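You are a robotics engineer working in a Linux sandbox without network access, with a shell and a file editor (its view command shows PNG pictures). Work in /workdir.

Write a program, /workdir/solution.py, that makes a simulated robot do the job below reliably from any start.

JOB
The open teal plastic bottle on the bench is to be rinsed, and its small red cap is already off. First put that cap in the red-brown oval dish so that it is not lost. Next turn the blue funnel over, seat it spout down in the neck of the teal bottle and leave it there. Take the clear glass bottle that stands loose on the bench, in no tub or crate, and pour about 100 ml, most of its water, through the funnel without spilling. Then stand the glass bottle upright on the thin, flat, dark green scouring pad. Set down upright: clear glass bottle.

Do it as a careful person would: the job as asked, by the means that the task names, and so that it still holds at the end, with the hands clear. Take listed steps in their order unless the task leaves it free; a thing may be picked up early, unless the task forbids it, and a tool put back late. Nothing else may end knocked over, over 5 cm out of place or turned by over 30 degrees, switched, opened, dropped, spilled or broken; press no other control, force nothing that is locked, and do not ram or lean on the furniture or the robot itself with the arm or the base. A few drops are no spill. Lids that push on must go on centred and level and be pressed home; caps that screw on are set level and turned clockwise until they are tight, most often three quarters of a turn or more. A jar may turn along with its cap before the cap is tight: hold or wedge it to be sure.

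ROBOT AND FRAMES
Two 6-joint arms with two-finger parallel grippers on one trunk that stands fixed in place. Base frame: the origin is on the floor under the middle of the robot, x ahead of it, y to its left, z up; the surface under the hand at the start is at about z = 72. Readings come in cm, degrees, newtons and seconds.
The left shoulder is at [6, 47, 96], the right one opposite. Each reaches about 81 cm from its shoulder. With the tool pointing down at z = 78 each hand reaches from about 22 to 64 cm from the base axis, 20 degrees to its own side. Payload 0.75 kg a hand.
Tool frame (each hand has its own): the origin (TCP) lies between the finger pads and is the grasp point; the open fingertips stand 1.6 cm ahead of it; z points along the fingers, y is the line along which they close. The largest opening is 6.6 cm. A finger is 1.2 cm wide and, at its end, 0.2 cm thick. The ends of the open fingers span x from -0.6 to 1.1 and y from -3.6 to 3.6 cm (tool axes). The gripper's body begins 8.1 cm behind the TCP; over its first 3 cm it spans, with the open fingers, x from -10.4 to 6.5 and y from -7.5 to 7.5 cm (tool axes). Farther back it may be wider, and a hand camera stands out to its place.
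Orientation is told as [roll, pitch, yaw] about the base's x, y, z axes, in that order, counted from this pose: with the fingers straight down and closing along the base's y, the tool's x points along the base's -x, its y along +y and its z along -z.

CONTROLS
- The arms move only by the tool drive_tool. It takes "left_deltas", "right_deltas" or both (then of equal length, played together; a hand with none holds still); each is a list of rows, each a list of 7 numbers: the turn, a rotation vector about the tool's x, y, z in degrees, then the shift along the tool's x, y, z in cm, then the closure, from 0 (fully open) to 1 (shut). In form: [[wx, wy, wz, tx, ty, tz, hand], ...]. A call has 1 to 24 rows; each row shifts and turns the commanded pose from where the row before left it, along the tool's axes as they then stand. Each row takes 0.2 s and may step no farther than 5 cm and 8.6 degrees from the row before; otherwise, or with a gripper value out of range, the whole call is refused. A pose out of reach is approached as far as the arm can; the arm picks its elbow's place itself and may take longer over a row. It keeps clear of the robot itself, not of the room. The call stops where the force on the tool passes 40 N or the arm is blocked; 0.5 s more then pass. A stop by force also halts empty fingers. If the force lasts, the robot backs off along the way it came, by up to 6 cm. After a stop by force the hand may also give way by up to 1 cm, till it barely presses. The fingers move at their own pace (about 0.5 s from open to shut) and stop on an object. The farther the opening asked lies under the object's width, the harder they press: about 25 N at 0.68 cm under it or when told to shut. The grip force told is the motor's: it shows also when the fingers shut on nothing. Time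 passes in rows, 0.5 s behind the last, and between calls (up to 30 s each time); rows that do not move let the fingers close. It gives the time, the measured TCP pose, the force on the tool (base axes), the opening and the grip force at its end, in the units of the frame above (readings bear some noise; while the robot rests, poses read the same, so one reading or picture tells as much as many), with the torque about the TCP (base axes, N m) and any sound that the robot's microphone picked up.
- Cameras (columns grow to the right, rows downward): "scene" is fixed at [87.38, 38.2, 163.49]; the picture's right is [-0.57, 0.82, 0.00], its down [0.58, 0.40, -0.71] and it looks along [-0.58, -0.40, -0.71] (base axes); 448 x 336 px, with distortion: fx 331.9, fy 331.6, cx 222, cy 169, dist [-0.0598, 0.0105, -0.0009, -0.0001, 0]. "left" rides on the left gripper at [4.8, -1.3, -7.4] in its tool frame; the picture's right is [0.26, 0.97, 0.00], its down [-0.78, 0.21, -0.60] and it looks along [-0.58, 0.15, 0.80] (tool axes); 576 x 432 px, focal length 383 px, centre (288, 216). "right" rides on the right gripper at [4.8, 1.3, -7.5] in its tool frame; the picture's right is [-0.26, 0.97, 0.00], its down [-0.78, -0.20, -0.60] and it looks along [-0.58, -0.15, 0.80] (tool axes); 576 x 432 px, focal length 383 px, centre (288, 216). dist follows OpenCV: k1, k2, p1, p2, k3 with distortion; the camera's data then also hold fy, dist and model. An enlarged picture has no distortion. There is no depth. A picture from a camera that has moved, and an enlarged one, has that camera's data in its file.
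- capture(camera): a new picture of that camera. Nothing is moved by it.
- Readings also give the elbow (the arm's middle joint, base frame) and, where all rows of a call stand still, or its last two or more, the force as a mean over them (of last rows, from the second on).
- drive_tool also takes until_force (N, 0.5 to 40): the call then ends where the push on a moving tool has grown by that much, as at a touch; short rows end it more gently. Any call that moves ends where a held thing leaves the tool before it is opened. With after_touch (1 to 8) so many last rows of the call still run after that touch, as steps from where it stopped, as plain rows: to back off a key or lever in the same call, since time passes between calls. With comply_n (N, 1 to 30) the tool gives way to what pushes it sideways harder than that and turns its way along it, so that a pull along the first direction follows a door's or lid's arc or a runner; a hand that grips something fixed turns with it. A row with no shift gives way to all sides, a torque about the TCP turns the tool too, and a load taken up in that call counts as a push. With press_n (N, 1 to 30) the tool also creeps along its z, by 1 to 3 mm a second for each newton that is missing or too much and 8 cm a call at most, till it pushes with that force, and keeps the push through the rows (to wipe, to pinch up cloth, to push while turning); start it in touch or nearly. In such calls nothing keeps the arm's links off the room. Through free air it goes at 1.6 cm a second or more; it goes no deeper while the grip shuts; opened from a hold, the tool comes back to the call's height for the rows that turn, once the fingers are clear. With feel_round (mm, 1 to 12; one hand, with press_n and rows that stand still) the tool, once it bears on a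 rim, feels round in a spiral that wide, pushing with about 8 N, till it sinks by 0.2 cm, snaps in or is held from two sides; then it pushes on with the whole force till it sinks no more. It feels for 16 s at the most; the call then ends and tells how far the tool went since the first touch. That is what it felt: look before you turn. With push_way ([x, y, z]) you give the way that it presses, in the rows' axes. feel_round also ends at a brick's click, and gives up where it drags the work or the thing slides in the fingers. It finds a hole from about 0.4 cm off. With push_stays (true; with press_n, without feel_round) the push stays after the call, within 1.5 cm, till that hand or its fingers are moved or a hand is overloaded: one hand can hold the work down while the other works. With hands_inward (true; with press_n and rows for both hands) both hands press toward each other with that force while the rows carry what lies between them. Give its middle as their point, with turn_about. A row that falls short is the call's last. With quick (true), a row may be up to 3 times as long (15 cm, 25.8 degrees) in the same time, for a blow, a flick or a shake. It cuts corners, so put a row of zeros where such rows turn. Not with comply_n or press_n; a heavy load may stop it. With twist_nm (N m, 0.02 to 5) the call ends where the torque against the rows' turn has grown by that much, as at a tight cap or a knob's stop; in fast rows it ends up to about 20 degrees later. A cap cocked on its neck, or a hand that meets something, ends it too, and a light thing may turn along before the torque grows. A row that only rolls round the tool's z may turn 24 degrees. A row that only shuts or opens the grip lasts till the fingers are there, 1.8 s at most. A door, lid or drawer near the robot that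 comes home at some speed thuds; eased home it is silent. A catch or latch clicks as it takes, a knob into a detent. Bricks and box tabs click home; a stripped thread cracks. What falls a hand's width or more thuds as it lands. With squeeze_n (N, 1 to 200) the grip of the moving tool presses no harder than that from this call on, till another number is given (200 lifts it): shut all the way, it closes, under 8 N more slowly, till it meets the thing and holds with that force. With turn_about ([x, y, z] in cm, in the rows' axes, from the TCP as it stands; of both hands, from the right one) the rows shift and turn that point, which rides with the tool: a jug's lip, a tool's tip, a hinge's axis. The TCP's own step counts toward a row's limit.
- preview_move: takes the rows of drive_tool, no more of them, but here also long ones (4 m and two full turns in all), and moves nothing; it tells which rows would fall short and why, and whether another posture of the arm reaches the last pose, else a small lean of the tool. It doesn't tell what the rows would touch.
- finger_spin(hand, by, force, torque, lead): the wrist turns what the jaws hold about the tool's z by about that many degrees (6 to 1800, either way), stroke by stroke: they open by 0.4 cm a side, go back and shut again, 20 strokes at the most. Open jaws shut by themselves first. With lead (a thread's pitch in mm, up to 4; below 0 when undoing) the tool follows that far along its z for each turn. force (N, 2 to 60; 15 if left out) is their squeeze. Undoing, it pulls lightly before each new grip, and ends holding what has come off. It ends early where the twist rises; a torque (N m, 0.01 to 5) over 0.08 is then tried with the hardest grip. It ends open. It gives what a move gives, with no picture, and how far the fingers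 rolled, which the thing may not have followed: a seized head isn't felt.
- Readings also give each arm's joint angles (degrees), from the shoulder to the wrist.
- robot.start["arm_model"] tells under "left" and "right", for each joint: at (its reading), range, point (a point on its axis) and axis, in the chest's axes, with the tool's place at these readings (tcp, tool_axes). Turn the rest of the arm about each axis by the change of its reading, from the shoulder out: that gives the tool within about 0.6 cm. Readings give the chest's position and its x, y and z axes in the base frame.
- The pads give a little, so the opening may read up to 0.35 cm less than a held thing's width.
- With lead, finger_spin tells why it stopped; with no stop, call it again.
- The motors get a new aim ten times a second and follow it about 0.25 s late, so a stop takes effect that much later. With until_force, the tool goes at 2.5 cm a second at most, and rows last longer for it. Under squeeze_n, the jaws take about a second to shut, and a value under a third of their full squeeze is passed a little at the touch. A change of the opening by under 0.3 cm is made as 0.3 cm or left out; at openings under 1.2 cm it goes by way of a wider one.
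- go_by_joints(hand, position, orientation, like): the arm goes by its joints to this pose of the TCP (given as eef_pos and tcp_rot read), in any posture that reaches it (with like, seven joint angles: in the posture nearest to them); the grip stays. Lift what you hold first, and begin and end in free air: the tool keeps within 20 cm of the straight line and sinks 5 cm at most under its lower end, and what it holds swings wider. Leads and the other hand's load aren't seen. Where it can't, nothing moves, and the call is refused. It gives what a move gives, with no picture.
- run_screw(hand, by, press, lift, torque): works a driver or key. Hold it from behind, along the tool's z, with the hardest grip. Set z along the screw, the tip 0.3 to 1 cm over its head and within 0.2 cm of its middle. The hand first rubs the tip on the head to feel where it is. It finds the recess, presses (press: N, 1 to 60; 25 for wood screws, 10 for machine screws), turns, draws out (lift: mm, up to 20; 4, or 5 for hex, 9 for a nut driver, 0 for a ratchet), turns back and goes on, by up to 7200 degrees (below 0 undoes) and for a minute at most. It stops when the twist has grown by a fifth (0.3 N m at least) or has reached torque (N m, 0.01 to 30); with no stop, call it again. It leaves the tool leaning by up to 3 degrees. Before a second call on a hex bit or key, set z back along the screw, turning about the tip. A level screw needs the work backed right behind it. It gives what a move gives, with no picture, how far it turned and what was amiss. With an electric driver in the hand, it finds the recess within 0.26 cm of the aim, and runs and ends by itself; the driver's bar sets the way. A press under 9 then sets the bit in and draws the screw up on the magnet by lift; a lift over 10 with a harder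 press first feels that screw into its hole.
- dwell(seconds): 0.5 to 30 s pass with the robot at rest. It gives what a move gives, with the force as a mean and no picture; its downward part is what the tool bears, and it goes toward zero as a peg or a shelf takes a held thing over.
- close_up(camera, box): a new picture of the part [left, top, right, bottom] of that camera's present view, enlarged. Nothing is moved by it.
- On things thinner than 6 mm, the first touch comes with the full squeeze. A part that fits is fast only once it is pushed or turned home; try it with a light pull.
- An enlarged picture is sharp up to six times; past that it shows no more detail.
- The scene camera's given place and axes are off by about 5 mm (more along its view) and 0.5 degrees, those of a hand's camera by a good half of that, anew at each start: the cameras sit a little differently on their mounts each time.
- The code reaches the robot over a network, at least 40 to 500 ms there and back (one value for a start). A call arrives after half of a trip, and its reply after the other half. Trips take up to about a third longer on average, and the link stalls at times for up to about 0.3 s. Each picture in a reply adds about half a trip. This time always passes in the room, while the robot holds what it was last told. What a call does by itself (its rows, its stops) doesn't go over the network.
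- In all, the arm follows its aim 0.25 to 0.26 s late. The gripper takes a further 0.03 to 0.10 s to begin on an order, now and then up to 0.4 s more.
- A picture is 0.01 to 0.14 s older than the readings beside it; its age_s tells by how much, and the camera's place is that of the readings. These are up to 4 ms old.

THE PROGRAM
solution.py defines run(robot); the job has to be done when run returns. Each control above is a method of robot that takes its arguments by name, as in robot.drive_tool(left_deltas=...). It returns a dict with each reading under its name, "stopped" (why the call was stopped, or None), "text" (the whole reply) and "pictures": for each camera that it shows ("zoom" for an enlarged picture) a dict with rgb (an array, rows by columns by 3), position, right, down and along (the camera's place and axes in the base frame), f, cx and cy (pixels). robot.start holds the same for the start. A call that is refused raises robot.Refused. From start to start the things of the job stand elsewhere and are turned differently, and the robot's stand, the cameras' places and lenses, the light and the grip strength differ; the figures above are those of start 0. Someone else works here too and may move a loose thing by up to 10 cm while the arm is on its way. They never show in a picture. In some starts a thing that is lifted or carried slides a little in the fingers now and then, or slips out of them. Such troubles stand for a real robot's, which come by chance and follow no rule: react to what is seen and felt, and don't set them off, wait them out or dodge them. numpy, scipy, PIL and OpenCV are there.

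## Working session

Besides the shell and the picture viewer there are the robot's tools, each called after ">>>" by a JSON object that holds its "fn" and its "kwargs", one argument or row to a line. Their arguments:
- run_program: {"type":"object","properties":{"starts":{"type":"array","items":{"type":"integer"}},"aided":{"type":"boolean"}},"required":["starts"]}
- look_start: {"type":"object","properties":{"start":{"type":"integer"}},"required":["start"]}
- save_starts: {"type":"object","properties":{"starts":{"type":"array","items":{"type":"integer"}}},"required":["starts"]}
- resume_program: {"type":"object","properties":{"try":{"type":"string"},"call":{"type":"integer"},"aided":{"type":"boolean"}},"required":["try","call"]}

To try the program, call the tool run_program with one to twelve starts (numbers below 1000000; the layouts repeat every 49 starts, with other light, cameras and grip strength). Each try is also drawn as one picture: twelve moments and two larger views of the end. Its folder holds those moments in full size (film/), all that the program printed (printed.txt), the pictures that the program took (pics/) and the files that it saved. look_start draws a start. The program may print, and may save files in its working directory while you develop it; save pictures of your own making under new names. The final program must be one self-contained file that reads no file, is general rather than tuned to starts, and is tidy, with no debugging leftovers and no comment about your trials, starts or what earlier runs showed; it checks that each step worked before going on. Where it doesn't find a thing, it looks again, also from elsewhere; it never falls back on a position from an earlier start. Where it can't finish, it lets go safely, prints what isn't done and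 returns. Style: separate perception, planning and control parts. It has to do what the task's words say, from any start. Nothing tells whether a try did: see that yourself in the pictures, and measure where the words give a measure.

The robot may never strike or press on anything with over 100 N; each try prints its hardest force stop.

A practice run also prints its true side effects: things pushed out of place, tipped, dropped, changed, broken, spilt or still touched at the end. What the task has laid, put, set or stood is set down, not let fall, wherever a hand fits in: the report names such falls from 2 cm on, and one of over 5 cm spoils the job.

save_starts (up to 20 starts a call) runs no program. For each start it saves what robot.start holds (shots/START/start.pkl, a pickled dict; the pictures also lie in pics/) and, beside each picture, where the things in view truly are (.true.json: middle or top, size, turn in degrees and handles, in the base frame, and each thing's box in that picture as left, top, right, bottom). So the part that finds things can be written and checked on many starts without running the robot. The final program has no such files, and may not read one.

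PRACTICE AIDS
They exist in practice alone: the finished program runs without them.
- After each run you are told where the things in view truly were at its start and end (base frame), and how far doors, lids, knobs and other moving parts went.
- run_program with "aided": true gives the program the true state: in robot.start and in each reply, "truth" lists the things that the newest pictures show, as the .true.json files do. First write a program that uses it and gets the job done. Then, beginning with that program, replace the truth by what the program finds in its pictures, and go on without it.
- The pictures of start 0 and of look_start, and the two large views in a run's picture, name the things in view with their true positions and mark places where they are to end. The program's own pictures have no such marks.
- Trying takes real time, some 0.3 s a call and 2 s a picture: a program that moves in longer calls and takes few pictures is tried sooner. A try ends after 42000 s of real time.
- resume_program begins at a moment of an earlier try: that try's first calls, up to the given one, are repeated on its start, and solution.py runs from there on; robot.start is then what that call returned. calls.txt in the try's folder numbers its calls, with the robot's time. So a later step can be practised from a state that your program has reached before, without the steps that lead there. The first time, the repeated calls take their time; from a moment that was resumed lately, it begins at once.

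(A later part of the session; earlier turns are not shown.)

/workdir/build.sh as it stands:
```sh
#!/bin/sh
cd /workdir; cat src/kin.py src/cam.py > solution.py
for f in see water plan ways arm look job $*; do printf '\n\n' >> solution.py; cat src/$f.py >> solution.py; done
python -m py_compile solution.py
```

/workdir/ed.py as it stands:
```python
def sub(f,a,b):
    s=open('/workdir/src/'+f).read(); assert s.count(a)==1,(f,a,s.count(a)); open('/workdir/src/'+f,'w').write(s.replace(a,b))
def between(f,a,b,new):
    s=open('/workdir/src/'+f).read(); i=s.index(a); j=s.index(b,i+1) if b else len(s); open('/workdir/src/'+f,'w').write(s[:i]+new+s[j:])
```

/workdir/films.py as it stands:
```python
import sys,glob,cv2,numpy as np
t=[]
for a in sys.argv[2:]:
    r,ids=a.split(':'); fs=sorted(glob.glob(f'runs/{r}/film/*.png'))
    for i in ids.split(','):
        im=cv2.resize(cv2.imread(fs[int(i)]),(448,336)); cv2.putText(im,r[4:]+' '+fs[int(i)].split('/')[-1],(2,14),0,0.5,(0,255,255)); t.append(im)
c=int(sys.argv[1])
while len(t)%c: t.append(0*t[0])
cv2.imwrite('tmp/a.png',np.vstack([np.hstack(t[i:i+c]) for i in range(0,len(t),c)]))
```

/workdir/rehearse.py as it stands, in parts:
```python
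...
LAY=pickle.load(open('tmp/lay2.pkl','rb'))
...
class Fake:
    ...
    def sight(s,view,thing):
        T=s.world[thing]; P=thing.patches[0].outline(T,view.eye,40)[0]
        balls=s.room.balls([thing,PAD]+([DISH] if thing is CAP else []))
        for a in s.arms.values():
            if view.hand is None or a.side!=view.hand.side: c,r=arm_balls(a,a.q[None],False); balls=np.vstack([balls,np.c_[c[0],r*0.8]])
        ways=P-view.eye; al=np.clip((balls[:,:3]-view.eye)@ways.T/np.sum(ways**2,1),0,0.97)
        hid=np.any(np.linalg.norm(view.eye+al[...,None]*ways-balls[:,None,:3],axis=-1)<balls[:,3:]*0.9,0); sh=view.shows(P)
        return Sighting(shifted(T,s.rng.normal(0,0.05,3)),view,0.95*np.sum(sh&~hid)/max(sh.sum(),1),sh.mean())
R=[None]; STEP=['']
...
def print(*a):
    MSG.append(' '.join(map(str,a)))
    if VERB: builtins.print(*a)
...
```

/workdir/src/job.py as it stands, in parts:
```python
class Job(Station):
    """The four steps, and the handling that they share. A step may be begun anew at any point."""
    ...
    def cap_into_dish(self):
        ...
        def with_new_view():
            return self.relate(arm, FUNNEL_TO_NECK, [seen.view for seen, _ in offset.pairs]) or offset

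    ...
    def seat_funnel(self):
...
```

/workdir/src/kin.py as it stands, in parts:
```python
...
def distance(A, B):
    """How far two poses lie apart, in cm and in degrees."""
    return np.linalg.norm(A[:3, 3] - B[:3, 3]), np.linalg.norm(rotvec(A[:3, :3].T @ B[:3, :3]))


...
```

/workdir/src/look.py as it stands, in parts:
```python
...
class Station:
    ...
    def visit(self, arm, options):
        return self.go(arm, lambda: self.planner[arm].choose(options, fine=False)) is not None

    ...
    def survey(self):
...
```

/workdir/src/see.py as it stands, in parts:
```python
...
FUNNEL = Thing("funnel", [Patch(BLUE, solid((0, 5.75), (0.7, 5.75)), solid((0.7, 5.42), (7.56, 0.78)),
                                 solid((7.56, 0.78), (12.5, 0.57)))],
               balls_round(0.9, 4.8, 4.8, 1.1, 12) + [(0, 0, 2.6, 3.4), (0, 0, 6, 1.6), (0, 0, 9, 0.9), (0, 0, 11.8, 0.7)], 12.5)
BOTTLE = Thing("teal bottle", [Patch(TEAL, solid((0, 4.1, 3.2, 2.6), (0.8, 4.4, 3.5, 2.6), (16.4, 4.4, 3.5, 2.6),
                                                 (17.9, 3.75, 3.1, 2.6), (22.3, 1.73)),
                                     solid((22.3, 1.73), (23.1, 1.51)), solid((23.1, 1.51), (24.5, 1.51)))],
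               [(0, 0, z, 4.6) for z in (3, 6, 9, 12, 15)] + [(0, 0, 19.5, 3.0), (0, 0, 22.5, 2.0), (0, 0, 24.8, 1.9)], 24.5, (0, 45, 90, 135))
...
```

```bash
cd /workdir && cat > t_r10.py <<'EOF'
import rehearse as H, numpy as np, builtins
from rehearse import *
_t=H.track
def tr(view,thing,T,spread,turns=None,tilt=4.0):
    a=R[0].sight(view,thing); r=_t(view,thing,T,spread)
    if thing in (FUNNEL,BOTTLE) and 'line_up' in STEP[0] or STEP[0]=='seat_funnel': builtins.print('   track',view.hand and view.hand.side,np.round(view.eye),thing.name,round(a.support,2),round(a.in_view,2),round(distance(a.T,T)[0],2),bool(r))
    return r
H.track=tr
r=R[0]=Fake(LAY[10],np.random.default_rng(10),None); j=Job(r); j.survey(); j.cap_into_dish()
try: j.seat_funnel()
except Missed as e: builtins.print(e)
EOF
python t_r10.py
```

```text
   track left [ 38.   6. 109.] funnel 0.87 1.0 0.08 True
   track left [ 38.   6. 109.] teal bottle 0.95 0.16 0.02 True
   track None [ 87.  38. 163.] funnel 0.95 1.0 0.03 True
   track None [ 87.  38. 163.] teal bottle 0.95 1.0 0.05 True
   track left [ 38.   6. 109.] funnel 0.91 1.0 0.16 True
   track left [ 38.   6. 109.] teal bottle 0.95 0.16 0.16 True
   track None [ 87.  38. 163.] funnel 0.95 1.0 0.14 False
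   track None [ 87.  38. 163.] teal bottle 0.95 1.0 0.13 True
   track left [ 31.  23. 126.] funnel 0.91 1.0 0.07 True
   track left [ 31.  23. 126.] teal bottle 0.95 0.7 0.14 True
   track None [ 87.  38. 163.] funnel 0.95 1.0 0.03 False
   track None [ 87.  38. 163.] teal bottle 0.95 1.0 0.14 False
   track left [ 38.   6. 109.] funnel 0.91 1.0 0.12 True
   track left [ 38.   6. 109.] teal bottle 0.95 0.16 0.18 True
   track left [ 16.   3. 122.] funnel 0.76 1.0 0.13 True
   track left [ 16.   3. 122.] teal bottle 0.47 0.55 0.03 False
   track None [ 87.  38. 163.] funnel 0.95 1.0 0.13 True
   track None [ 87.  38. 163.] teal bottle 0.95 1.0 0.14 False
   track left [ 31.  23. 126.] funnel 0.91 1.0 0.05 True
   track left [ 31.  23. 126.] teal bottle 0.95 0.7 0.1 True
   track left [ 38.   6. 109.] funnel 0.91 1.0 0.1 True
   track left [ 38.   6. 109.] teal bottle 0.95 0.16 0.18 True
   track left [ -3.  -2. 113.] funnel 0.77 1.0 0.05 True
   track left [ -3.  -2. 113.] teal bottle 0.69 0.55 0.5 True
   track None [ 87.  38. 163.] funnel 0.95 1.0 0.13 True
   track None [ 87.  38. 163.] teal bottle 0.95 1.0 0.57 True
   track left [ 31.  23. 126.] funnel 0.91 1.0 0.05 True
   track left [ 31.  23. 126.] teal bottle 0.95 0.7 0.55 True
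   track left [ 38.   6. 109.] funnel 0.91 1.0 0.1 True
   track left [ 38.   6. 109.] teal bottle 0.95 0.16 0.58 True
   track left [ -3.  -2. 113.] funnel 0.69 1.0 0.08 True
   track left [ -3.  -2. 113.] teal bottle 0.47 0.55 0.11 False
the funnel's spout has not gone into the neck
```

```bash
cd /workdir && python - <<'EOF'
from ed import *
between('job.py','        if len(tried) > 1 and distance(observer','            offset = with_new_view()\n        above','''        if len(tried) > 1 and self.visit(observer, [(0, tried[:1], True)]):
''')
EOF
sed -n '/def insert_spout/,/def seat_funnel/p' src/job.py; python rehearse.py 10,40 | cut -c1-250; ./build.sh hook
```

```text
    def insert_spout(self, arm):
        """Lower the spout into the neck. One view alone tells depth too poorly for that, so others are added as needed."""
        observer, offset = self.other[arm], self.centre_spout(arm)
        tried = [observer.pose]

        def with_new_view():
            return self.relate(arm, FUNNEL_TO_NECK, [seen.view for seen, _ in offset.pairs]) or offset

        while parallax(offset) < 30 and len(tried) < 4 and self.observe(arm, FUNNEL_TO_NECK, tried, 18):
            offset = with_new_view()
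        if len(tried) > 1 and self.visit(observer, [(0, tried[:1], True)]):
            offset = with_new_view()
        above, (funnel, bottle) = arm.pose, offset.pairs[0]
        arm.glide(shifted(above, offset.vector + 2.8 * UP), speed=0.5, within=0.15)
        arm.glide(shifted(above, offset.vector + 0.2 * UP), speed=0.5, within=0.3, stride=1.0)
        if not (self.seen_again(FUNNEL, funnel, 0.85, (arm.pose - above)[:3, 3]) and self.seen_again(BOTTLE, bottle, 1.5)):
            arm.glide(shifted(above, 2 * UP), speed=0.6, within=1.0)
            raise Missed("the funnel's spout has not gone into the neck")

    def seat_funnel(self):
10 ok  361s lrr   (10)
40 ok  405s llrr   (14)
bad 0
```

>>> {"fn": "run_program", "kwargs": {
  "starts": [101,127,102,138,60,94,59,109],
  "aided": true
}}

```text
start 101: the program ran to its end; ended at 440 s after 221 calls; force stops 0; side effects: none; picture: runs/041_start101/film.png
truly, at the start (base frame, cm): 
truly, at the end (base frame, cm): 
Trying again: the dish is not where it was.
About 100 ml are poured.
The job is done.

start 127: the program ran to its end; ended at 341 s after 188 calls; force stops 1, the hardest at 40 N; side effects: none; picture: runs/041_start127/film.png
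truly, at the start (base frame, cm): lid middle [32.0, 15.0, 73.4], turned -90.0 degrees; soap dish middle [24.3, 38.8, 73.5], turned -81.0 degrees; funnel middle [57.6, 22.7, 78.2], turned 26.0 degrees; thick bleach bottle middle [50.0, -5.8, 85.1], turned -113.0 degrees; dirty bottle middle [44.2, -26.5, 83.4], turned 173.0 degrees; scouring pad middle [61.1, -3.6, 72.3], its own corners [[57.5, 3.5, 72.3], [55.7, -8.8, 72.3], [64.4, -10.7, 72.5], [66.1, 1.7, 72.3]], 100% lying open; clean bottle middle [57.5, -51.6, 84.2], turned 9.0 degrees; clean bottle middle [59.6, -44.7, 84.2], turned 128.0 degrees
truly, at the end (base frame, cm): lid middle [23.8, 39.4, 73.8], turned -57.0 degrees; soap dish middle [24.3, 38.8, 73.5], turned -81.0 degrees; funnel middle [53.0, -23.8, 78.2], turned 119.0 degrees; thick bleach bottle middle [49.9, -5.7, 85.2], turned -112.0 degrees; dirty bottle middle [44.2, -26.5, 83.4], turned 173.0 degrees; scouring pad middle [61.1, -3.6, 72.3], its own corners [[57.5, 3.5, 72.3], [55.7, -8.8, 72.3], [64.4, -10.7, 72.5], [66.1, 1.7, 72.3]], 100% lying open; label scrap middle [63.8, 39.0, 72.0], its own corners [[63.9, 41.0, 72.0], [61.9, 38.7, 72.0], [63.8, 37.1, 72.0], [65.7, 39.4, 72.0]], 100% lying open; label scrap middle [70.5, 34.5, 72.0], its own corners [[68.8, 34.2, 72.0], [71.6, 33.2, 72.0], [72.1, 34.7, 72.0], [69.3, 35.7, 72.0]], 100% lying open; clean bottle middle [57.5, -51.6, 84.2], turned 9.0 degrees; clean bottle middle [59.6, -44.7, 84.2], turned 128.0 degrees
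The left arm stopped: stopped in row 1 (left hand): the force on the tool passed its limit
Trying again: the funnel's spout has not gone into the neck.
Giving up: the funnel cannot be lined up with the teal bottle.
Not done: seat the funnel in the teal bottle; pour 100 ml through the funnel; stand the gl

start 102: the program ran to its end; ended at 449 s after 234 calls; force stops 0; side effects: none; picture: runs/041_start102/film.png
truly, at the start (base frame, cm): 
truly, at the end (base frame, cm): 
About 99 ml are poured.
The job is done.

start 138: the program ran to its end; ended at 450 s after 247 calls; force stops 0; side effects: none; picture: runs/041_start138/film.png
truly, at the start (base frame, cm): 
truly, at the end (base frame, cm): 
About 97 ml are poured.
The job is done.

start 60: the program ran to its end; ended at 432 s after 233 calls; force stops 0; side effects: none; picture: runs/041_start60/film.png
truly, at the start (base frame, cm): lid middle [32.0, 10.0, 73.4], turned -90.0 degrees; soap dish middle [26.9, 29.8, 73.5], turned -94.0 degrees; funnel middle [46.2, 25.9, 78.2], turned -81.0 degrees; thick bleach bottle middle [53.0, 6.0, 85.1], turned 5.0 degrees; dirty bottle middle [30.6, -30.1, 83.4], turned 93.0 degrees; scouring pad middle [61.1, -8.6, 72.3], its own corners [[57.5, -1.5, 72.3], [55.7, -13.8, 72.3], [64.4, -15.7, 72.5], [66.1, -3.3, 72.3]], 100% lying open; clean bottle middle [57.5, -56.6, 84.2], turned 9.0 degrees; clean bottle middle [59.6, -49.7, 84.2], turned 128.0 degrees
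truly, at the end (base frame, cm): 
truly, parts that move: marble slides from 0 (shut) to 53 (open) mm: -0 at the start, -0 to -0 on the way, -0 at the end
About 103 ml are poured.
The job is done.

start 94: the program ran to its end; ended at 425 s after 238 calls; force stops 0; side effects: none; picture: runs/041_start94/film.png
truly, at the start (base frame, cm): 
truly, at the end (base frame, cm): 
About 113 ml are poured.
The job is done.

start 59: the program ran to its end; ended at 364 s after 211 calls; force stops 0; side effects: none; picture: runs/041_start59/film.png
truly, at the start (base frame, cm): 
truly, at the end (base frame, cm): 
About 98 ml are poured.
The job is done.

start 109: the program ran to its end; ended at 398 s after 214 calls; force stops 0; side effects: none; picture: runs/041_start109/film.png
truly, at the start (base frame, cm): lid middle [32.0, 10.0, 73.4], turned -90.0 degrees; soap dish middle [26.9, 29.8, 73.5], turned -94.0 degrees; funnel middle [46.2, 25.9, 78.2], turned -81.0 degrees; thick bleach bottle middle [53.0, 6.0, 85.1], turned 5.0 degrees; dirty bottle middle [30.6, -30.1, 83.4], turned 93.0 degrees; scouring pad middle [61.1, -8.6, 72.3], its own corners [[57.5, -1.5, 72.3], [55.7, -13.8, 72.3], [64.4, -15.7, 72.5], [66.1, -3.3, 72.3]], 100% lying open; clean bottle middle [57.5, -56.6, 84.2], turned 9.0 degrees; clean bottle middle [59.6, -49.7, 84.2], turned 128.0 degrees
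truly, at the end (base frame, cm): 
About 97 ml are poured.
The job is done.
```

```bash
cd /workdir && sed -n '/seat_funnel/,$p' runs/041_start127/trace.txt | cut -c1-190 | head -90; python films.py 4 041_start127:3,4,5,6,7,8,9,11
```

```text
[87s c46] seat_funnel
  plan left 0.8 [  0. -11.  78.   0. 112.   0.] [41.1 46.  44.5 37.3 16. ] 0.0s
  plan left 4.1 [  9.  43. 133. -32. -80.   2.] [ 5.6 46.   4.3 12.4 14.4] 1.1s
  plan right None 0.0s
[91s c47] pick left funnel
[91s c47] inspect left funnel
  plan left 0.6 [ 28.   6. 104.   1.  55.  -3.] [16.6 46.  22.3 26.5 21.7] 0.1s
  v14 c49 left spot funnel: [56.54 23.19 70.92] ax [ 0.   -0.08  1.  ] sup 0.93 vis 1.00 err [-0.16  0.93]
  plan left 3.6 [ 32.  43. 138.  12. -85.   0.] [ 5.2 46.   4.3  6.8 21.3] 1.2s
[103s c50] close_in left funnel   
  v15 c52 left track funnel: [60.33 19.89 69.59] ax [-0.   -0.02  1.  ] sup 1.00 vis 0.20 
[105s c53] inspect left funnel
  plan left 1.6 [ 27.   5. 105.   1.  55.  -3.] [16.6 46.  22.3 26.  21.3] 0.2s
  v16 c55 left spot funnel: [63.12 22.37 71.14] ax [-0.01 -0.07  1.  ] sup 0.84 vis 1.00 err [-0.59  0.03]
  plan left 3.3 [ 27.  44. 126.   7. -74.  -1.] [ 6.6 46.   4.3 12.5 20. ] 1.1s
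[117s c56] close_in left funnel   
  v17 c58 left track funnel: [62.03 19.93 70.07] ax [-0.02 -0.03  1.  ] sup 1.00 vis 0.21 
  v18 c61 left track funnel: [62.86 19.79 70.46] ax [-0.02 -0.05  1.  ] sup 1.02 vis 0.47 
  v19 c64 left track funnel: [63.   20.13 70.73] ax [-0.   -0.06  1.  ] sup 0.96 vis 0.50 
  v20 c66 left track funnel: [62.77 20.43 70.73] ax [ 0.01 -0.07  1.  ] sup 0.95 vis 0.50 
  plan left 1.2 [  39.   39.   71.  -58.  -44. -127.] [21.9 33.9 23.5 28.4 23.4] 0.1s
[139s c75] line_up left funnel
  plan left 1.2 [  39.   39.   71.  -58.  -44. -127.] [21.9 33.9 23.5 28.4 23.4] 0.1s
  plan right 0.5 [45.  4. 64. -0. 87.  0.] [23.5 10.9 45.  38.3 29. ] 0.1s
  v21 c79 right track funnel: [ 49.83  -1.47 118.47] ax [ 0.01 -0.04 -1.  ] sup 0.93 vis 1.00 
  v21 c79 right track teal bottle: [51.23 -2.47 72.89] ax [-0.05 -0.01  1.  ] sup 0.90 vis 0.56 
  v22 c80 scene track funnel: [ 51.2   -5.29 114.04] ax [-0.06 -0.07 -1.  ] sup 0.71 vis 1.00 
  v22 c80 scene track teal bottle: [50.34 -5.62 71.35] ax [ 0.01 -0.    1.  ] sup 0.55 vis 0.88 
  OFFSET funnel -> teal bottle [-0.62 -1.12 -7.99] expected [-0.16 -0.26 -7.05]
  v23 c83 right track funnel: [ 49.74  -2.49 113.95] ax [ 0.   -0.05 -1.  ] sup 0.85 vis 1.00 
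  v23 c83 right track teal bottle: [51.09 -2.58 73.43] ax [-0.07 -0.02  1.  ] sup 0.91 vis 0.54 
  v24 c84 scene track funnel: [ 51.28  -5.69 110.43] ax [-0.06 -0.06 -1.  ] sup 0.70 vis 1.00 
  v24 c84 scene track teal bottle: NONE
  OFFSET funnel -> teal bottle [-0.32 -0.05 -3.59] expected [-0.03  0.03 -3.53]
  v25 c87 right track funnel: [ 48.77  -3.58 113.81] ax [ 0.05  0.02 -1.  ] sup 0.81 vis 1.00 
  v25 c87 right track teal bottle: [51.21 -2.5  73.23] ax [-0.06 -0.02  1.  ] sup 0.92 vis 0.53 
  v26 c88 scene track funnel: [ 50.3   -6.52 110.68] ax [-0.    0.02 -1.  ] sup 0.72 vis 1.00 
  v26 c88 scene track teal bottle: NONE
  OFFSET funnel -> teal bottle [ 0.27  0.26 -3.66] expected [ 0.07  0.01 -3.5 ]
  plan right 3.3 [  8.  15.  89.  57.  76. -98.] [ 7.8 12.6 31.  33.8  6.1] 0.1s
  v27 c90 right track funnel: [ 49.51  -5.98 112.6 ] ax [ 0.09 -0.   -1.  ] sup 0.89 vis 1.00 
  v27 c90 right track teal bottle: [53.54 -6.34 72.15] ax [-0.1   0.02  0.99] sup 1.00 vis 0.31 
  v28 c91 scene track funnel: [ 50.07  -6.75 110.44] ax [-0.01  0.01 -1.  ] sup 0.71 vis 1.00 
  v28 c91 scene track teal bottle: NONE
  v25 c87 right track funnel: [ 48.77  -3.58 113.81] ax [ 0.05  0.02 -1.  ] sup 0.81 vis 1.00 
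  v25 c87 right track teal bottle: [51.26 -2.44 73.18] ax [-0.06 -0.02  1.  ] sup 0.92 vis 0.53 
  OFFSET funnel -> teal bottle [ 0.4   0.33 -3.75] expected [ 0.27  0.26 -3.66]
  plan right 1.2 [45.  4. 65. -1. 87.  0.] [23.2 10.6 44.6 37.9 28.8] 0.0s
  v29 c93 right track funnel: [ 48.52  -3.6  113.97] ax [ 0.05  0.03 -1.  ] sup 0.88 vis 1.00 
  v29 c93 right track teal bottle: [50.9  -2.57 73.5 ] ax [-0.07 -0.03  1.  ] sup 0.85 vis 0.63 
  v30 c94 scene track funnel: [ 50.03  -6.66 110.65] ax [-0.01  0.01 -1.  ] sup 0.73 vis 1.00 
  v30 c94 scene track teal bottle: [50.24 -5.47 71.59] ax [0.04 0.01 1.  ] sup 0.48 vis 0.92 
  v27 c90 right track funnel: [ 49.51  -5.98 112.6 ] ax [ 0.09 -0.   -1.  ] sup 0.89 vis 1.00 
  v27 c90 right track teal bottle: [53.49 -6.37 72.18] ax [-0.1   0.01  0.99] sup 1.00 vis 0.32 
  v25 c87 right track funnel: [ 48.77  -3.58 113.81] ax [ 0.05  0.02 -1.  ] sup 0.81 vis 1.00 
  v25 c87 right track teal bottle: [51.35 -2.4  73.  ] ax [-0.06 -0.02  1.  ] sup 0.92 vis 0.53 
  OFFSET funnel -> teal bottle [ 0.43  0.2  -3.76] expected [ 0.4   0.33 -3.75]
  v31 c104 right track funnel: [ 49.02  -3.28 112.03] ax [ 0.07  0.03 -1.  ] sup 0.81 vis 1.00 
  still there True (0.85, array([ 0.35,  0.2 , -2.14]))
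  v32 c105 right track teal bottle: [51.25 -2.37 73.33] ax [-0.08 -0.03  1.  ] sup 0.84 vis 0.60 
  still there True (1.5,)
[190s c105] let_go left        
STOP 106 stopped in row 1 (left hand): the force on the tool passed its limit at 40  ('left', [49.98, -6.25, 97.77], [1.6, -1.1, 3.8], [40.9, 46.4, 0.0, 73.8, -52.9, -45.9, -138.7])
The left arm stopped: stopped in row 1 (left hand): the force on the tool passed its limit at 40 N (the readings are from after the stop); the commanded pose is now the measured one.
[191s c106] recover 
[197s c109] seat_funnel
  plan right 0.5 [  0. -11.  78.   0. 112.   0.] [28.7 33.4 44.5 37.3 19.8] 0.0s
  plan left 0.0 [  40.   41.   71.  -56.  -44. -129.] [20.6 33.  22.2 27.7 22.7] 0.1s
[201s c110] line_up left funnel
  plan left 0.0 [  40.   41.   71.  -56.  -44. -129.] [20.6 33.  22.2 27.7 22.7] 0.1s
  plan right 0.6 [ 34.   2.  67.  11.  89. -24.] [22.2 11.7 45.1 38.8 24.5] 0.1s
  v33 c113 right track funnel: [ 48.21  -0.67 116.05] ax [ 0.11 -0.23 -0.97] sup 0.76 vis 1.00 
  v33 c113 right track teal bottle: [52.22 -1.92 72.97] ax [-0.09 -0.05  1.  ] sup 0.89 vis 0.76 
  v34 c114 scene track funnel: [ 49.7   -3.57 111.82] ax [ 0.02 -0.23 -0.97] sup 0.71 vis 1.00 
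  v34 c114 scene track teal bottle: NONE
  OFFSET funnel -> teal bottle [ 0.58  0.48 -6.6 ] expected [ 0.13  0.1  -8.23]
  v35 c117 right track funnel: [ 48.79  -0.18 113.38] ax [ 0.12 -0.24 -0.96] sup 0.89 vis 1.00 
  v35 c117 right track teal bottle: [52.12 -2.09 73.07] ax [-0.08 -0.05  1.  ] sup 0.88 vis 0.74 
  v36 c118 scene track funnel: [ 49.81  -3.61 108.21] ax [ 0.03 -0.21 -0.98] sup 0.70 vis 1.00 
  v36 c118 scene track teal bottle: NONE
  OFFSET funnel -> teal bottle [-0.18 -0.02 -3.87] expected [ 0.07  0.03 -3.58]
  v37 c122 right track funnel: [ 48.7   -3.49 113.08] ax [ 0.1   0.05 -0.99] sup 0.86 vis 1.00 
  v37 c122 right track teal bottle: [52.24 -2.02 72.97] ax [-0.09 -0.04  1.  ] sup 0.92 vis 0.72 
  v38 c123 scene track funnel: [ 50.17  -5.9  109.81] ax [ 0.03  0.05 -1.  ] sup 0.65 vis 1.00 
  v38 c123 scene track teal bottle: NONE
  OFFSET funnel -> teal bottle [ 0.25 -0.23 -3.29] expected [ 0.08 -0.03 -3.6 ]
  plan right 4.5 [ 81.  -4.  85. -36.  82.  65.] [29.1 19.8 42.1 31.6 41.9] 0.0s
  v39 c125 right track funnel: NONE
  v39 c125 right track teal bottle: [49.05 -1.75 71.91] ax [-0.03  0.01  1.  ] sup 0.98 vis 0.44 
  v40 c126 scene track funnel: [ 49.92  -6.11 110.  ] ax [ 0.03  0.06 -1.  ] sup 0.67 vis 1.00 
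```

View /workdir/tmp/a.png

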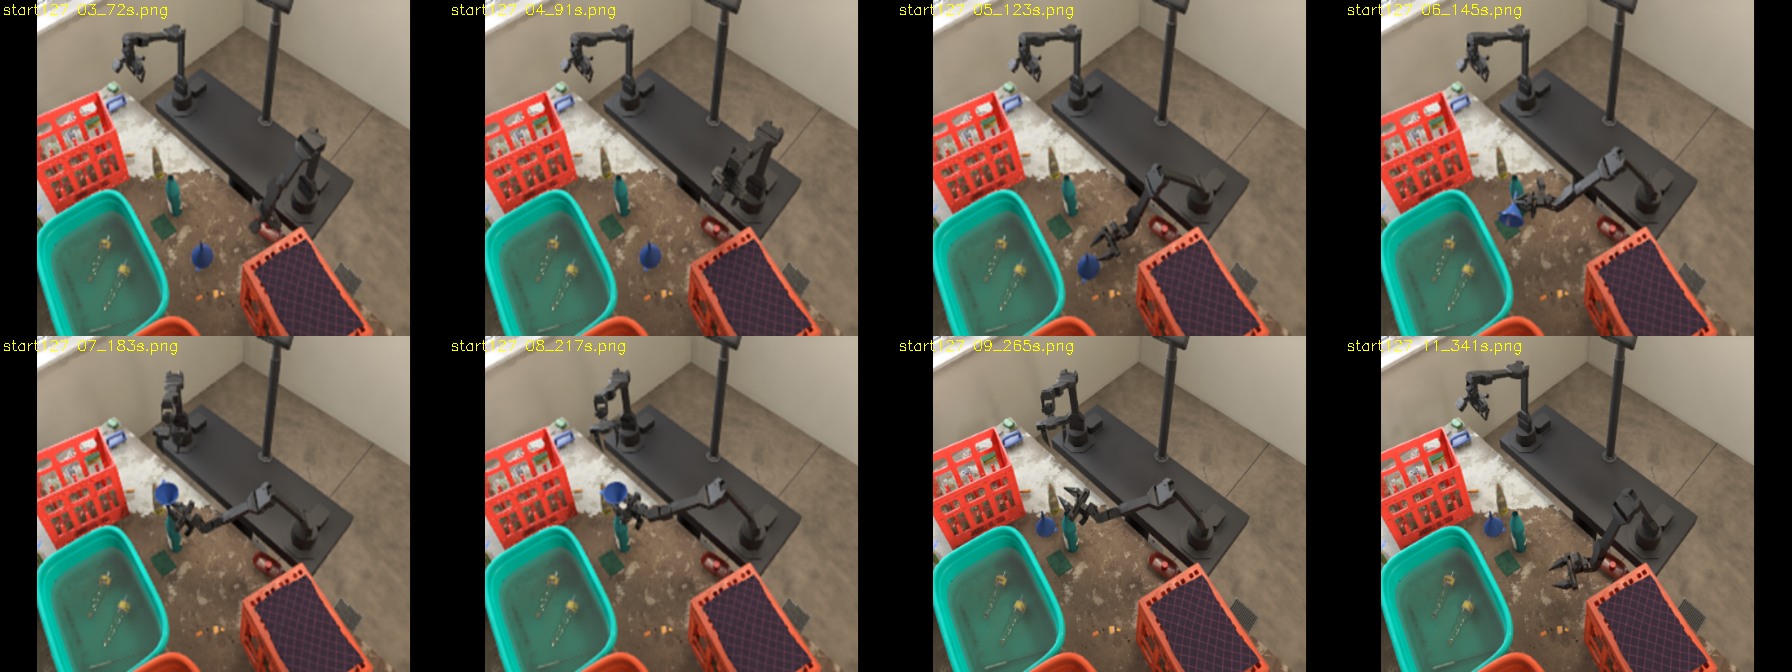

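```bash
cd /workdir && cat runs/041_start127/trace.txt | cut -c1-220 | tail -n 90
```

```text
  v45 c139 right track funnel: NONE
  still there False (0.85, array([-0.01, -0.67, -3.22]))
Trying again: the funnel's spout has not gone into the neck.
[252s c141] seat_funnel
  plan right 0.6 [  0. -11.  78.   0. 112.   0.] [28.7 31.9 44.5 37.3 19.8] 0.0s
  plan left 0.4 [  41.   40.   69.  -58.  -43. -126.] [21.  32.2 23.8 28.3 22.9] 0.1s
[256s c142] line_up left funnel
  plan left 0.4 [  41.   40.   69.  -58.  -43. -126.] [21.  32.2 23.8 28.3 22.9] 0.1s
  plan right 0.7 [ 33.   3.  61.  11.  93. -24.] [23.9 11.8 46.9 38.7 25.2] 0.1s
  v46 c145 right track funnel: NONE
  v46 c145 right track teal bottle: [52.17 -1.79 72.82] ax [-0.08 -0.04  1.  ] sup 0.86 vis 0.72 
  v47 c146 scene track funnel: NONE
  v47 c146 scene track teal bottle: [50.21 -5.92 70.98] ax [0.   0.01 1.  ] sup 0.53 vis 0.79 
  OFFSET funnel -> teal bottle None expected [ 0.18 -0.05 -8.36]
  v48 c147 right spot teal bottle: [51.89 -1.87 72.81] ax [-0.07 -0.03  1.  ] sup 0.87 vis 0.69 err [1.99 3.83]
  v48 c147 right spot scouring pad: [62.22 -0.15 75.21] ax [-0.02 -0.01  1.  ] sup 0.92 vis 0.72 err [1.12 3.45]
  v49 c148 scene spot teal bottle: [50.72 -5.02 71.96] ax [0.01 0.   1.  ] sup 0.66 vis 1.00 err [0.82 0.68]
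  v49 c148 scene spot glass bottle: [ 44.85 -26.38  72.  ] ax [0. 0. 1.] sup 0.51 vis 1.00 err [0.65 0.12]
  v49 c148 scene spot oval dish: [24.67 39.16 71.97] ax [-0. -0.  1.] sup 0.73 vis 1.00 err [0.37 0.36]
  v49 c148 scene spot scouring pad: [61.67 -3.05 72.07] ax [-0. -0.  1.] sup 0.99 vis 1.00 err [0.57 0.55]
  plan right 0.6 [  0. -11.  78.   0. 112.   0.] [28.7 32.6 44.5 37.3 19.8] 0.0s
  plan left 0.0 [  39.   39.   71.  -58.  -44. -127.] [22.  33.4 23.5 28.5 23.5] 0.1s
  plan right 1.9 [ 11.  15.  64.  39.  92. -75.] [16.8 14.2 40.2 36.4 12.3] 0.1s
  v50 c152 right track funnel: NONE
  v50 c152 right track teal bottle: [53.19 -3.93 72.65] ax [-0.1  -0.01  1.  ] sup 0.97 vis 0.45 
  v51 c153 scene track funnel: NONE
  v51 c153 scene track teal bottle: NONE
  OFFSET funnel -> teal bottle None expected [-0.01  0.14 -7.21]
  v53 c155 scene spot glass bottle: [ 44.85 -26.37  72.  ] ax [0. 0. 1.] sup 0.47 vis 1.00 err [0.65 0.13]
  v53 c155 scene spot oval dish: [24.61 39.14 71.96] ax [-0. -0.  1.] sup 0.73 vis 1.00 err [0.31 0.34]
  v53 c155 scene spot scouring pad: [61.69 -3.04 72.07] ax [-0. -0.  1.] sup 1.00 vis 1.00 err [0.59 0.56]
  plan right 1.0 [  0. -11.  78.   0. 112.   0.] [28.7 34.  44.5 37.3 19.8] 0.0s
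  plan left 0.0 [  39.   39.   71.  -58.  -44. -127.] [22.  33.5 23.5 28.5 23.5] 0.1s
  plan right 2.1 [ 72.   3.  81. -34.  75.  60.] [23.7 14.1 40.2 31.5 38.5] 0.1s
  v54 c158 right track funnel: NONE
  v54 c158 right track teal bottle: [50.39 -2.43 71.87] ax [-0.06  0.02  1.  ] sup 1.00 vis 0.31 
  v55 c159 scene track funnel: NONE
  v55 c159 scene track teal bottle: NONE
  OFFSET funnel -> teal bottle None expected [-0.01  0.14 -7.21]
  v57 c161 scene spot glass bottle: [ 44.84 -26.38  71.99] ax [0. 0. 1.] sup 0.47 vis 1.00 err [0.64 0.12]
  v57 c161 scene spot oval dish: [24.62 39.12 71.95] ax [-0. -0.  1.] sup 0.71 vis 1.00 err [0.32 0.32]
  v57 c161 scene spot scouring pad: [61.68 -3.04 72.07] ax [-0. -0.  1.] sup 1.00 vis 1.00 err [0.58 0.56]
  plan right 1.1 [  0. -11.  78.   0. 112.   0.] [28.7 34.  44.5 37.3 19.8] 0.0s
  plan left 0.0 [  39.   39.   71.  -58.  -44. -127.] [22.  33.4 23.5 28.5 23.5] 0.1s
  plan right 3.0 [ 46. -26. 128.  -2.  23.   2.] [14.6 17.8 34.4 25.5 26.7] 0.1s
  v58 c164 right track funnel: NONE
  v58 c164 right track teal bottle: [50.32 -5.05 74.1 ] ax [-0.06  0.03  1.  ] sup 0.88 vis 0.36 
  v59 c165 scene track funnel: NONE
  v59 c165 scene track teal bottle: NONE
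  OFFSET funnel -> teal bottle None expected [-0.01  0.14 -7.21]
  v61 c167 scene spot glass bottle: [ 44.84 -26.33  71.99] ax [0. 0. 1.] sup 0.50 vis 1.00 err [0.64 0.17]
  v61 c167 scene spot oval dish: [24.6  39.09 71.94] ax [-0. -0.  1.] sup 0.71 vis 1.00 err [0.3  0.29]
  v61 c167 scene spot scouring pad: [61.7  -3.04 72.07] ax [-0. -0.  1.] sup 0.99 vis 1.00 err [0.6  0.56]
  plan right 1.0 [  0. -22.  88.   0. 113.   0.] [31.4 36.8 44.5 35.1 24.2] 0.0s
  plan left 0.0 [  39.   39.   71.  -58.  -44. -127.] [22.  36.8 23.5 28.5 23.5] 0.1s
  plan right 3.3 [ 48.  -5.  58.  -1. 103.   3.] [32.2 21.7 50.4 39.4 34.6] 0.0s
  v62 c170 right track funnel: NONE
  v62 c170 right track teal bottle: [50.71 -1.33 74.3 ] ax [-0.07 -0.04  1.  ] sup 0.77 vis 0.85 
  v63 c171 scene track funnel: NONE
  v63 c171 scene track teal bottle: NONE
  OFFSET funnel -> teal bottle None expected [-0.01  0.14 -7.21]
  v64 c172 right spot teal bottle: [51.38 -0.86 72.68] ax [-0.05  0.    1.  ] sup 0.74 vis 0.87 err [1.48 4.84]
  v64 c172 right spot scouring pad: [63.55  2.42 72.52] ax [-0.01  0.02  1.  ] sup 0.92 vis 0.56 err [2.45 6.02]
  v65 c173 scene spot glass bottle: [ 44.84 -26.43  72.  ] ax [0. 0. 1.] sup 0.48 vis 1.00 err [0.64 0.07]
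  v65 c173 scene spot oval dish: [24.58 39.08 71.93] ax [-0. -0.  1.] sup 0.72 vis 1.00 err [0.28 0.28]
  v65 c173 scene spot scouring pad: [61.69 -3.04 72.07] ax [-0. -0.  1.] sup 0.99 vis 1.00 err [0.59 0.56]
  plan right 0.5 [  0. -11.  78.   0. 112.   0.] [28.7 34.  44.5 37.3 19.8] 0.0s
  plan left 0.0 [  39.   39.   71.  -58.  -44. -127.] [22.  33.5 23.5 28.5 23.5] 0.1s
  plan right 4.1 [ -0. -10.  85.  38.  92. -69.] [23.8 24.7 45.5 39.2 18.6] 0.0s
  v66 c176 right track funnel: NONE
  v66 c176 right track teal bottle: [53.45 -4.52 73.49] ax [-0.1 -0.   1. ] sup 0.86 vis 0.62 
  v67 c177 scene track funnel: NONE
  v67 c177 scene track teal bottle: NONE
  OFFSET funnel -> teal bottle None expected [-0.01  0.14 -7.21]
  v68 c178 right spot teal bottle: [53.57 -4.16 73.23] ax [-0.09 -0.    1.  ] sup 0.85 vis 0.62 err [3.67 1.54]
  v68 c178 right spot oval dish: [26.4  38.82 71.94] ax [-0.03  0.02  1.  ] sup 0.88 vis 1.00 err [2.1  0.02]
  v68 c178 right spot scouring pad: [64.17 -2.93 75.65] ax [-0.04 -0.01  1.  ] sup 0.89 vis 0.69 err [3.07 0.67]
  v69 c179 scene spot glass bottle: [ 44.84 -26.42  72.  ] ax [0. 0. 1.] sup 0.49 vis 1.00 err [0.64 0.08]
  v69 c179 scene spot oval dish: [24.61 39.11 71.94] ax [-0. -0.  1.] sup 0.71 vis 1.00 err [0.31 0.31]
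  v69 c179 scene spot scouring pad: [61.69 -3.04 72.08] ax [-0. -0.  1.] sup 0.99 vis 1.00 err [0.59 0.56]
Giving up: the funnel cannot be lined up with the teal bottle.
[313s c179] set_down left 
  plan right 0.7 [  0. -11.  78.   0. 112.   0.] [28.7 34.  44.5 37.3 19.8] 0.0s
  plan left 9.9 [ 20.  41.  99. -22. -46.  14.] [17.8 46.   8.2 24.9 18.5] 0.1s
STOP 183 stopped in row 6 (left hand): the force on the tool changed by as much as w ('left', [62.84, 20.43, 89.22], [0.7, -0.4, -4.6], [20.2, 41.7, 0.0, 99.1, -21.2, -47.0, 13.6])
  OFFPATH left [ 20.  40.  99. -22. -46.  14.] -> [[20.0, 42.0, 99.0, -22.0, -47.0, 14.0], [20.0, 44.0, 99.0, -21.0, -48.0, 13.0], [20.0, 45.0, 98.0, -21.0, -49.0, 13.0], [20.0, 46.0, 98.0, -21.0, -50.0, 12.0], [20.0, 48
STOP 184 stopped in row 5 (left hand): the force on the tool changed by as much as w ('left', [62.86, 20.43, 89.16], [-4.4, 1.6, -1.0], [20.2, 41.8, 0.0, 99.1, -21.2, -47.0, 13.7])
  OFFPATH left [ 20.  42.  99. -21. -47.  14.] -> [[20.0, 44.0, 99.0, -20.0, -49.0, 13.0], [20.0, 46.0, 98.0, -20.0, -50.0, 12.0], [20.0, 47.0, 98.0, -20.0, -51.0, 12.0], [20.0, 49.0, 97.0, -20.0, -51.0, 12.0], [20.0, 50
[334s c184] let_go left    
Not done: seat the funnel in the teal bottle; pour 100 ml through the funnel; stand the glass bottle on the pad.
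```

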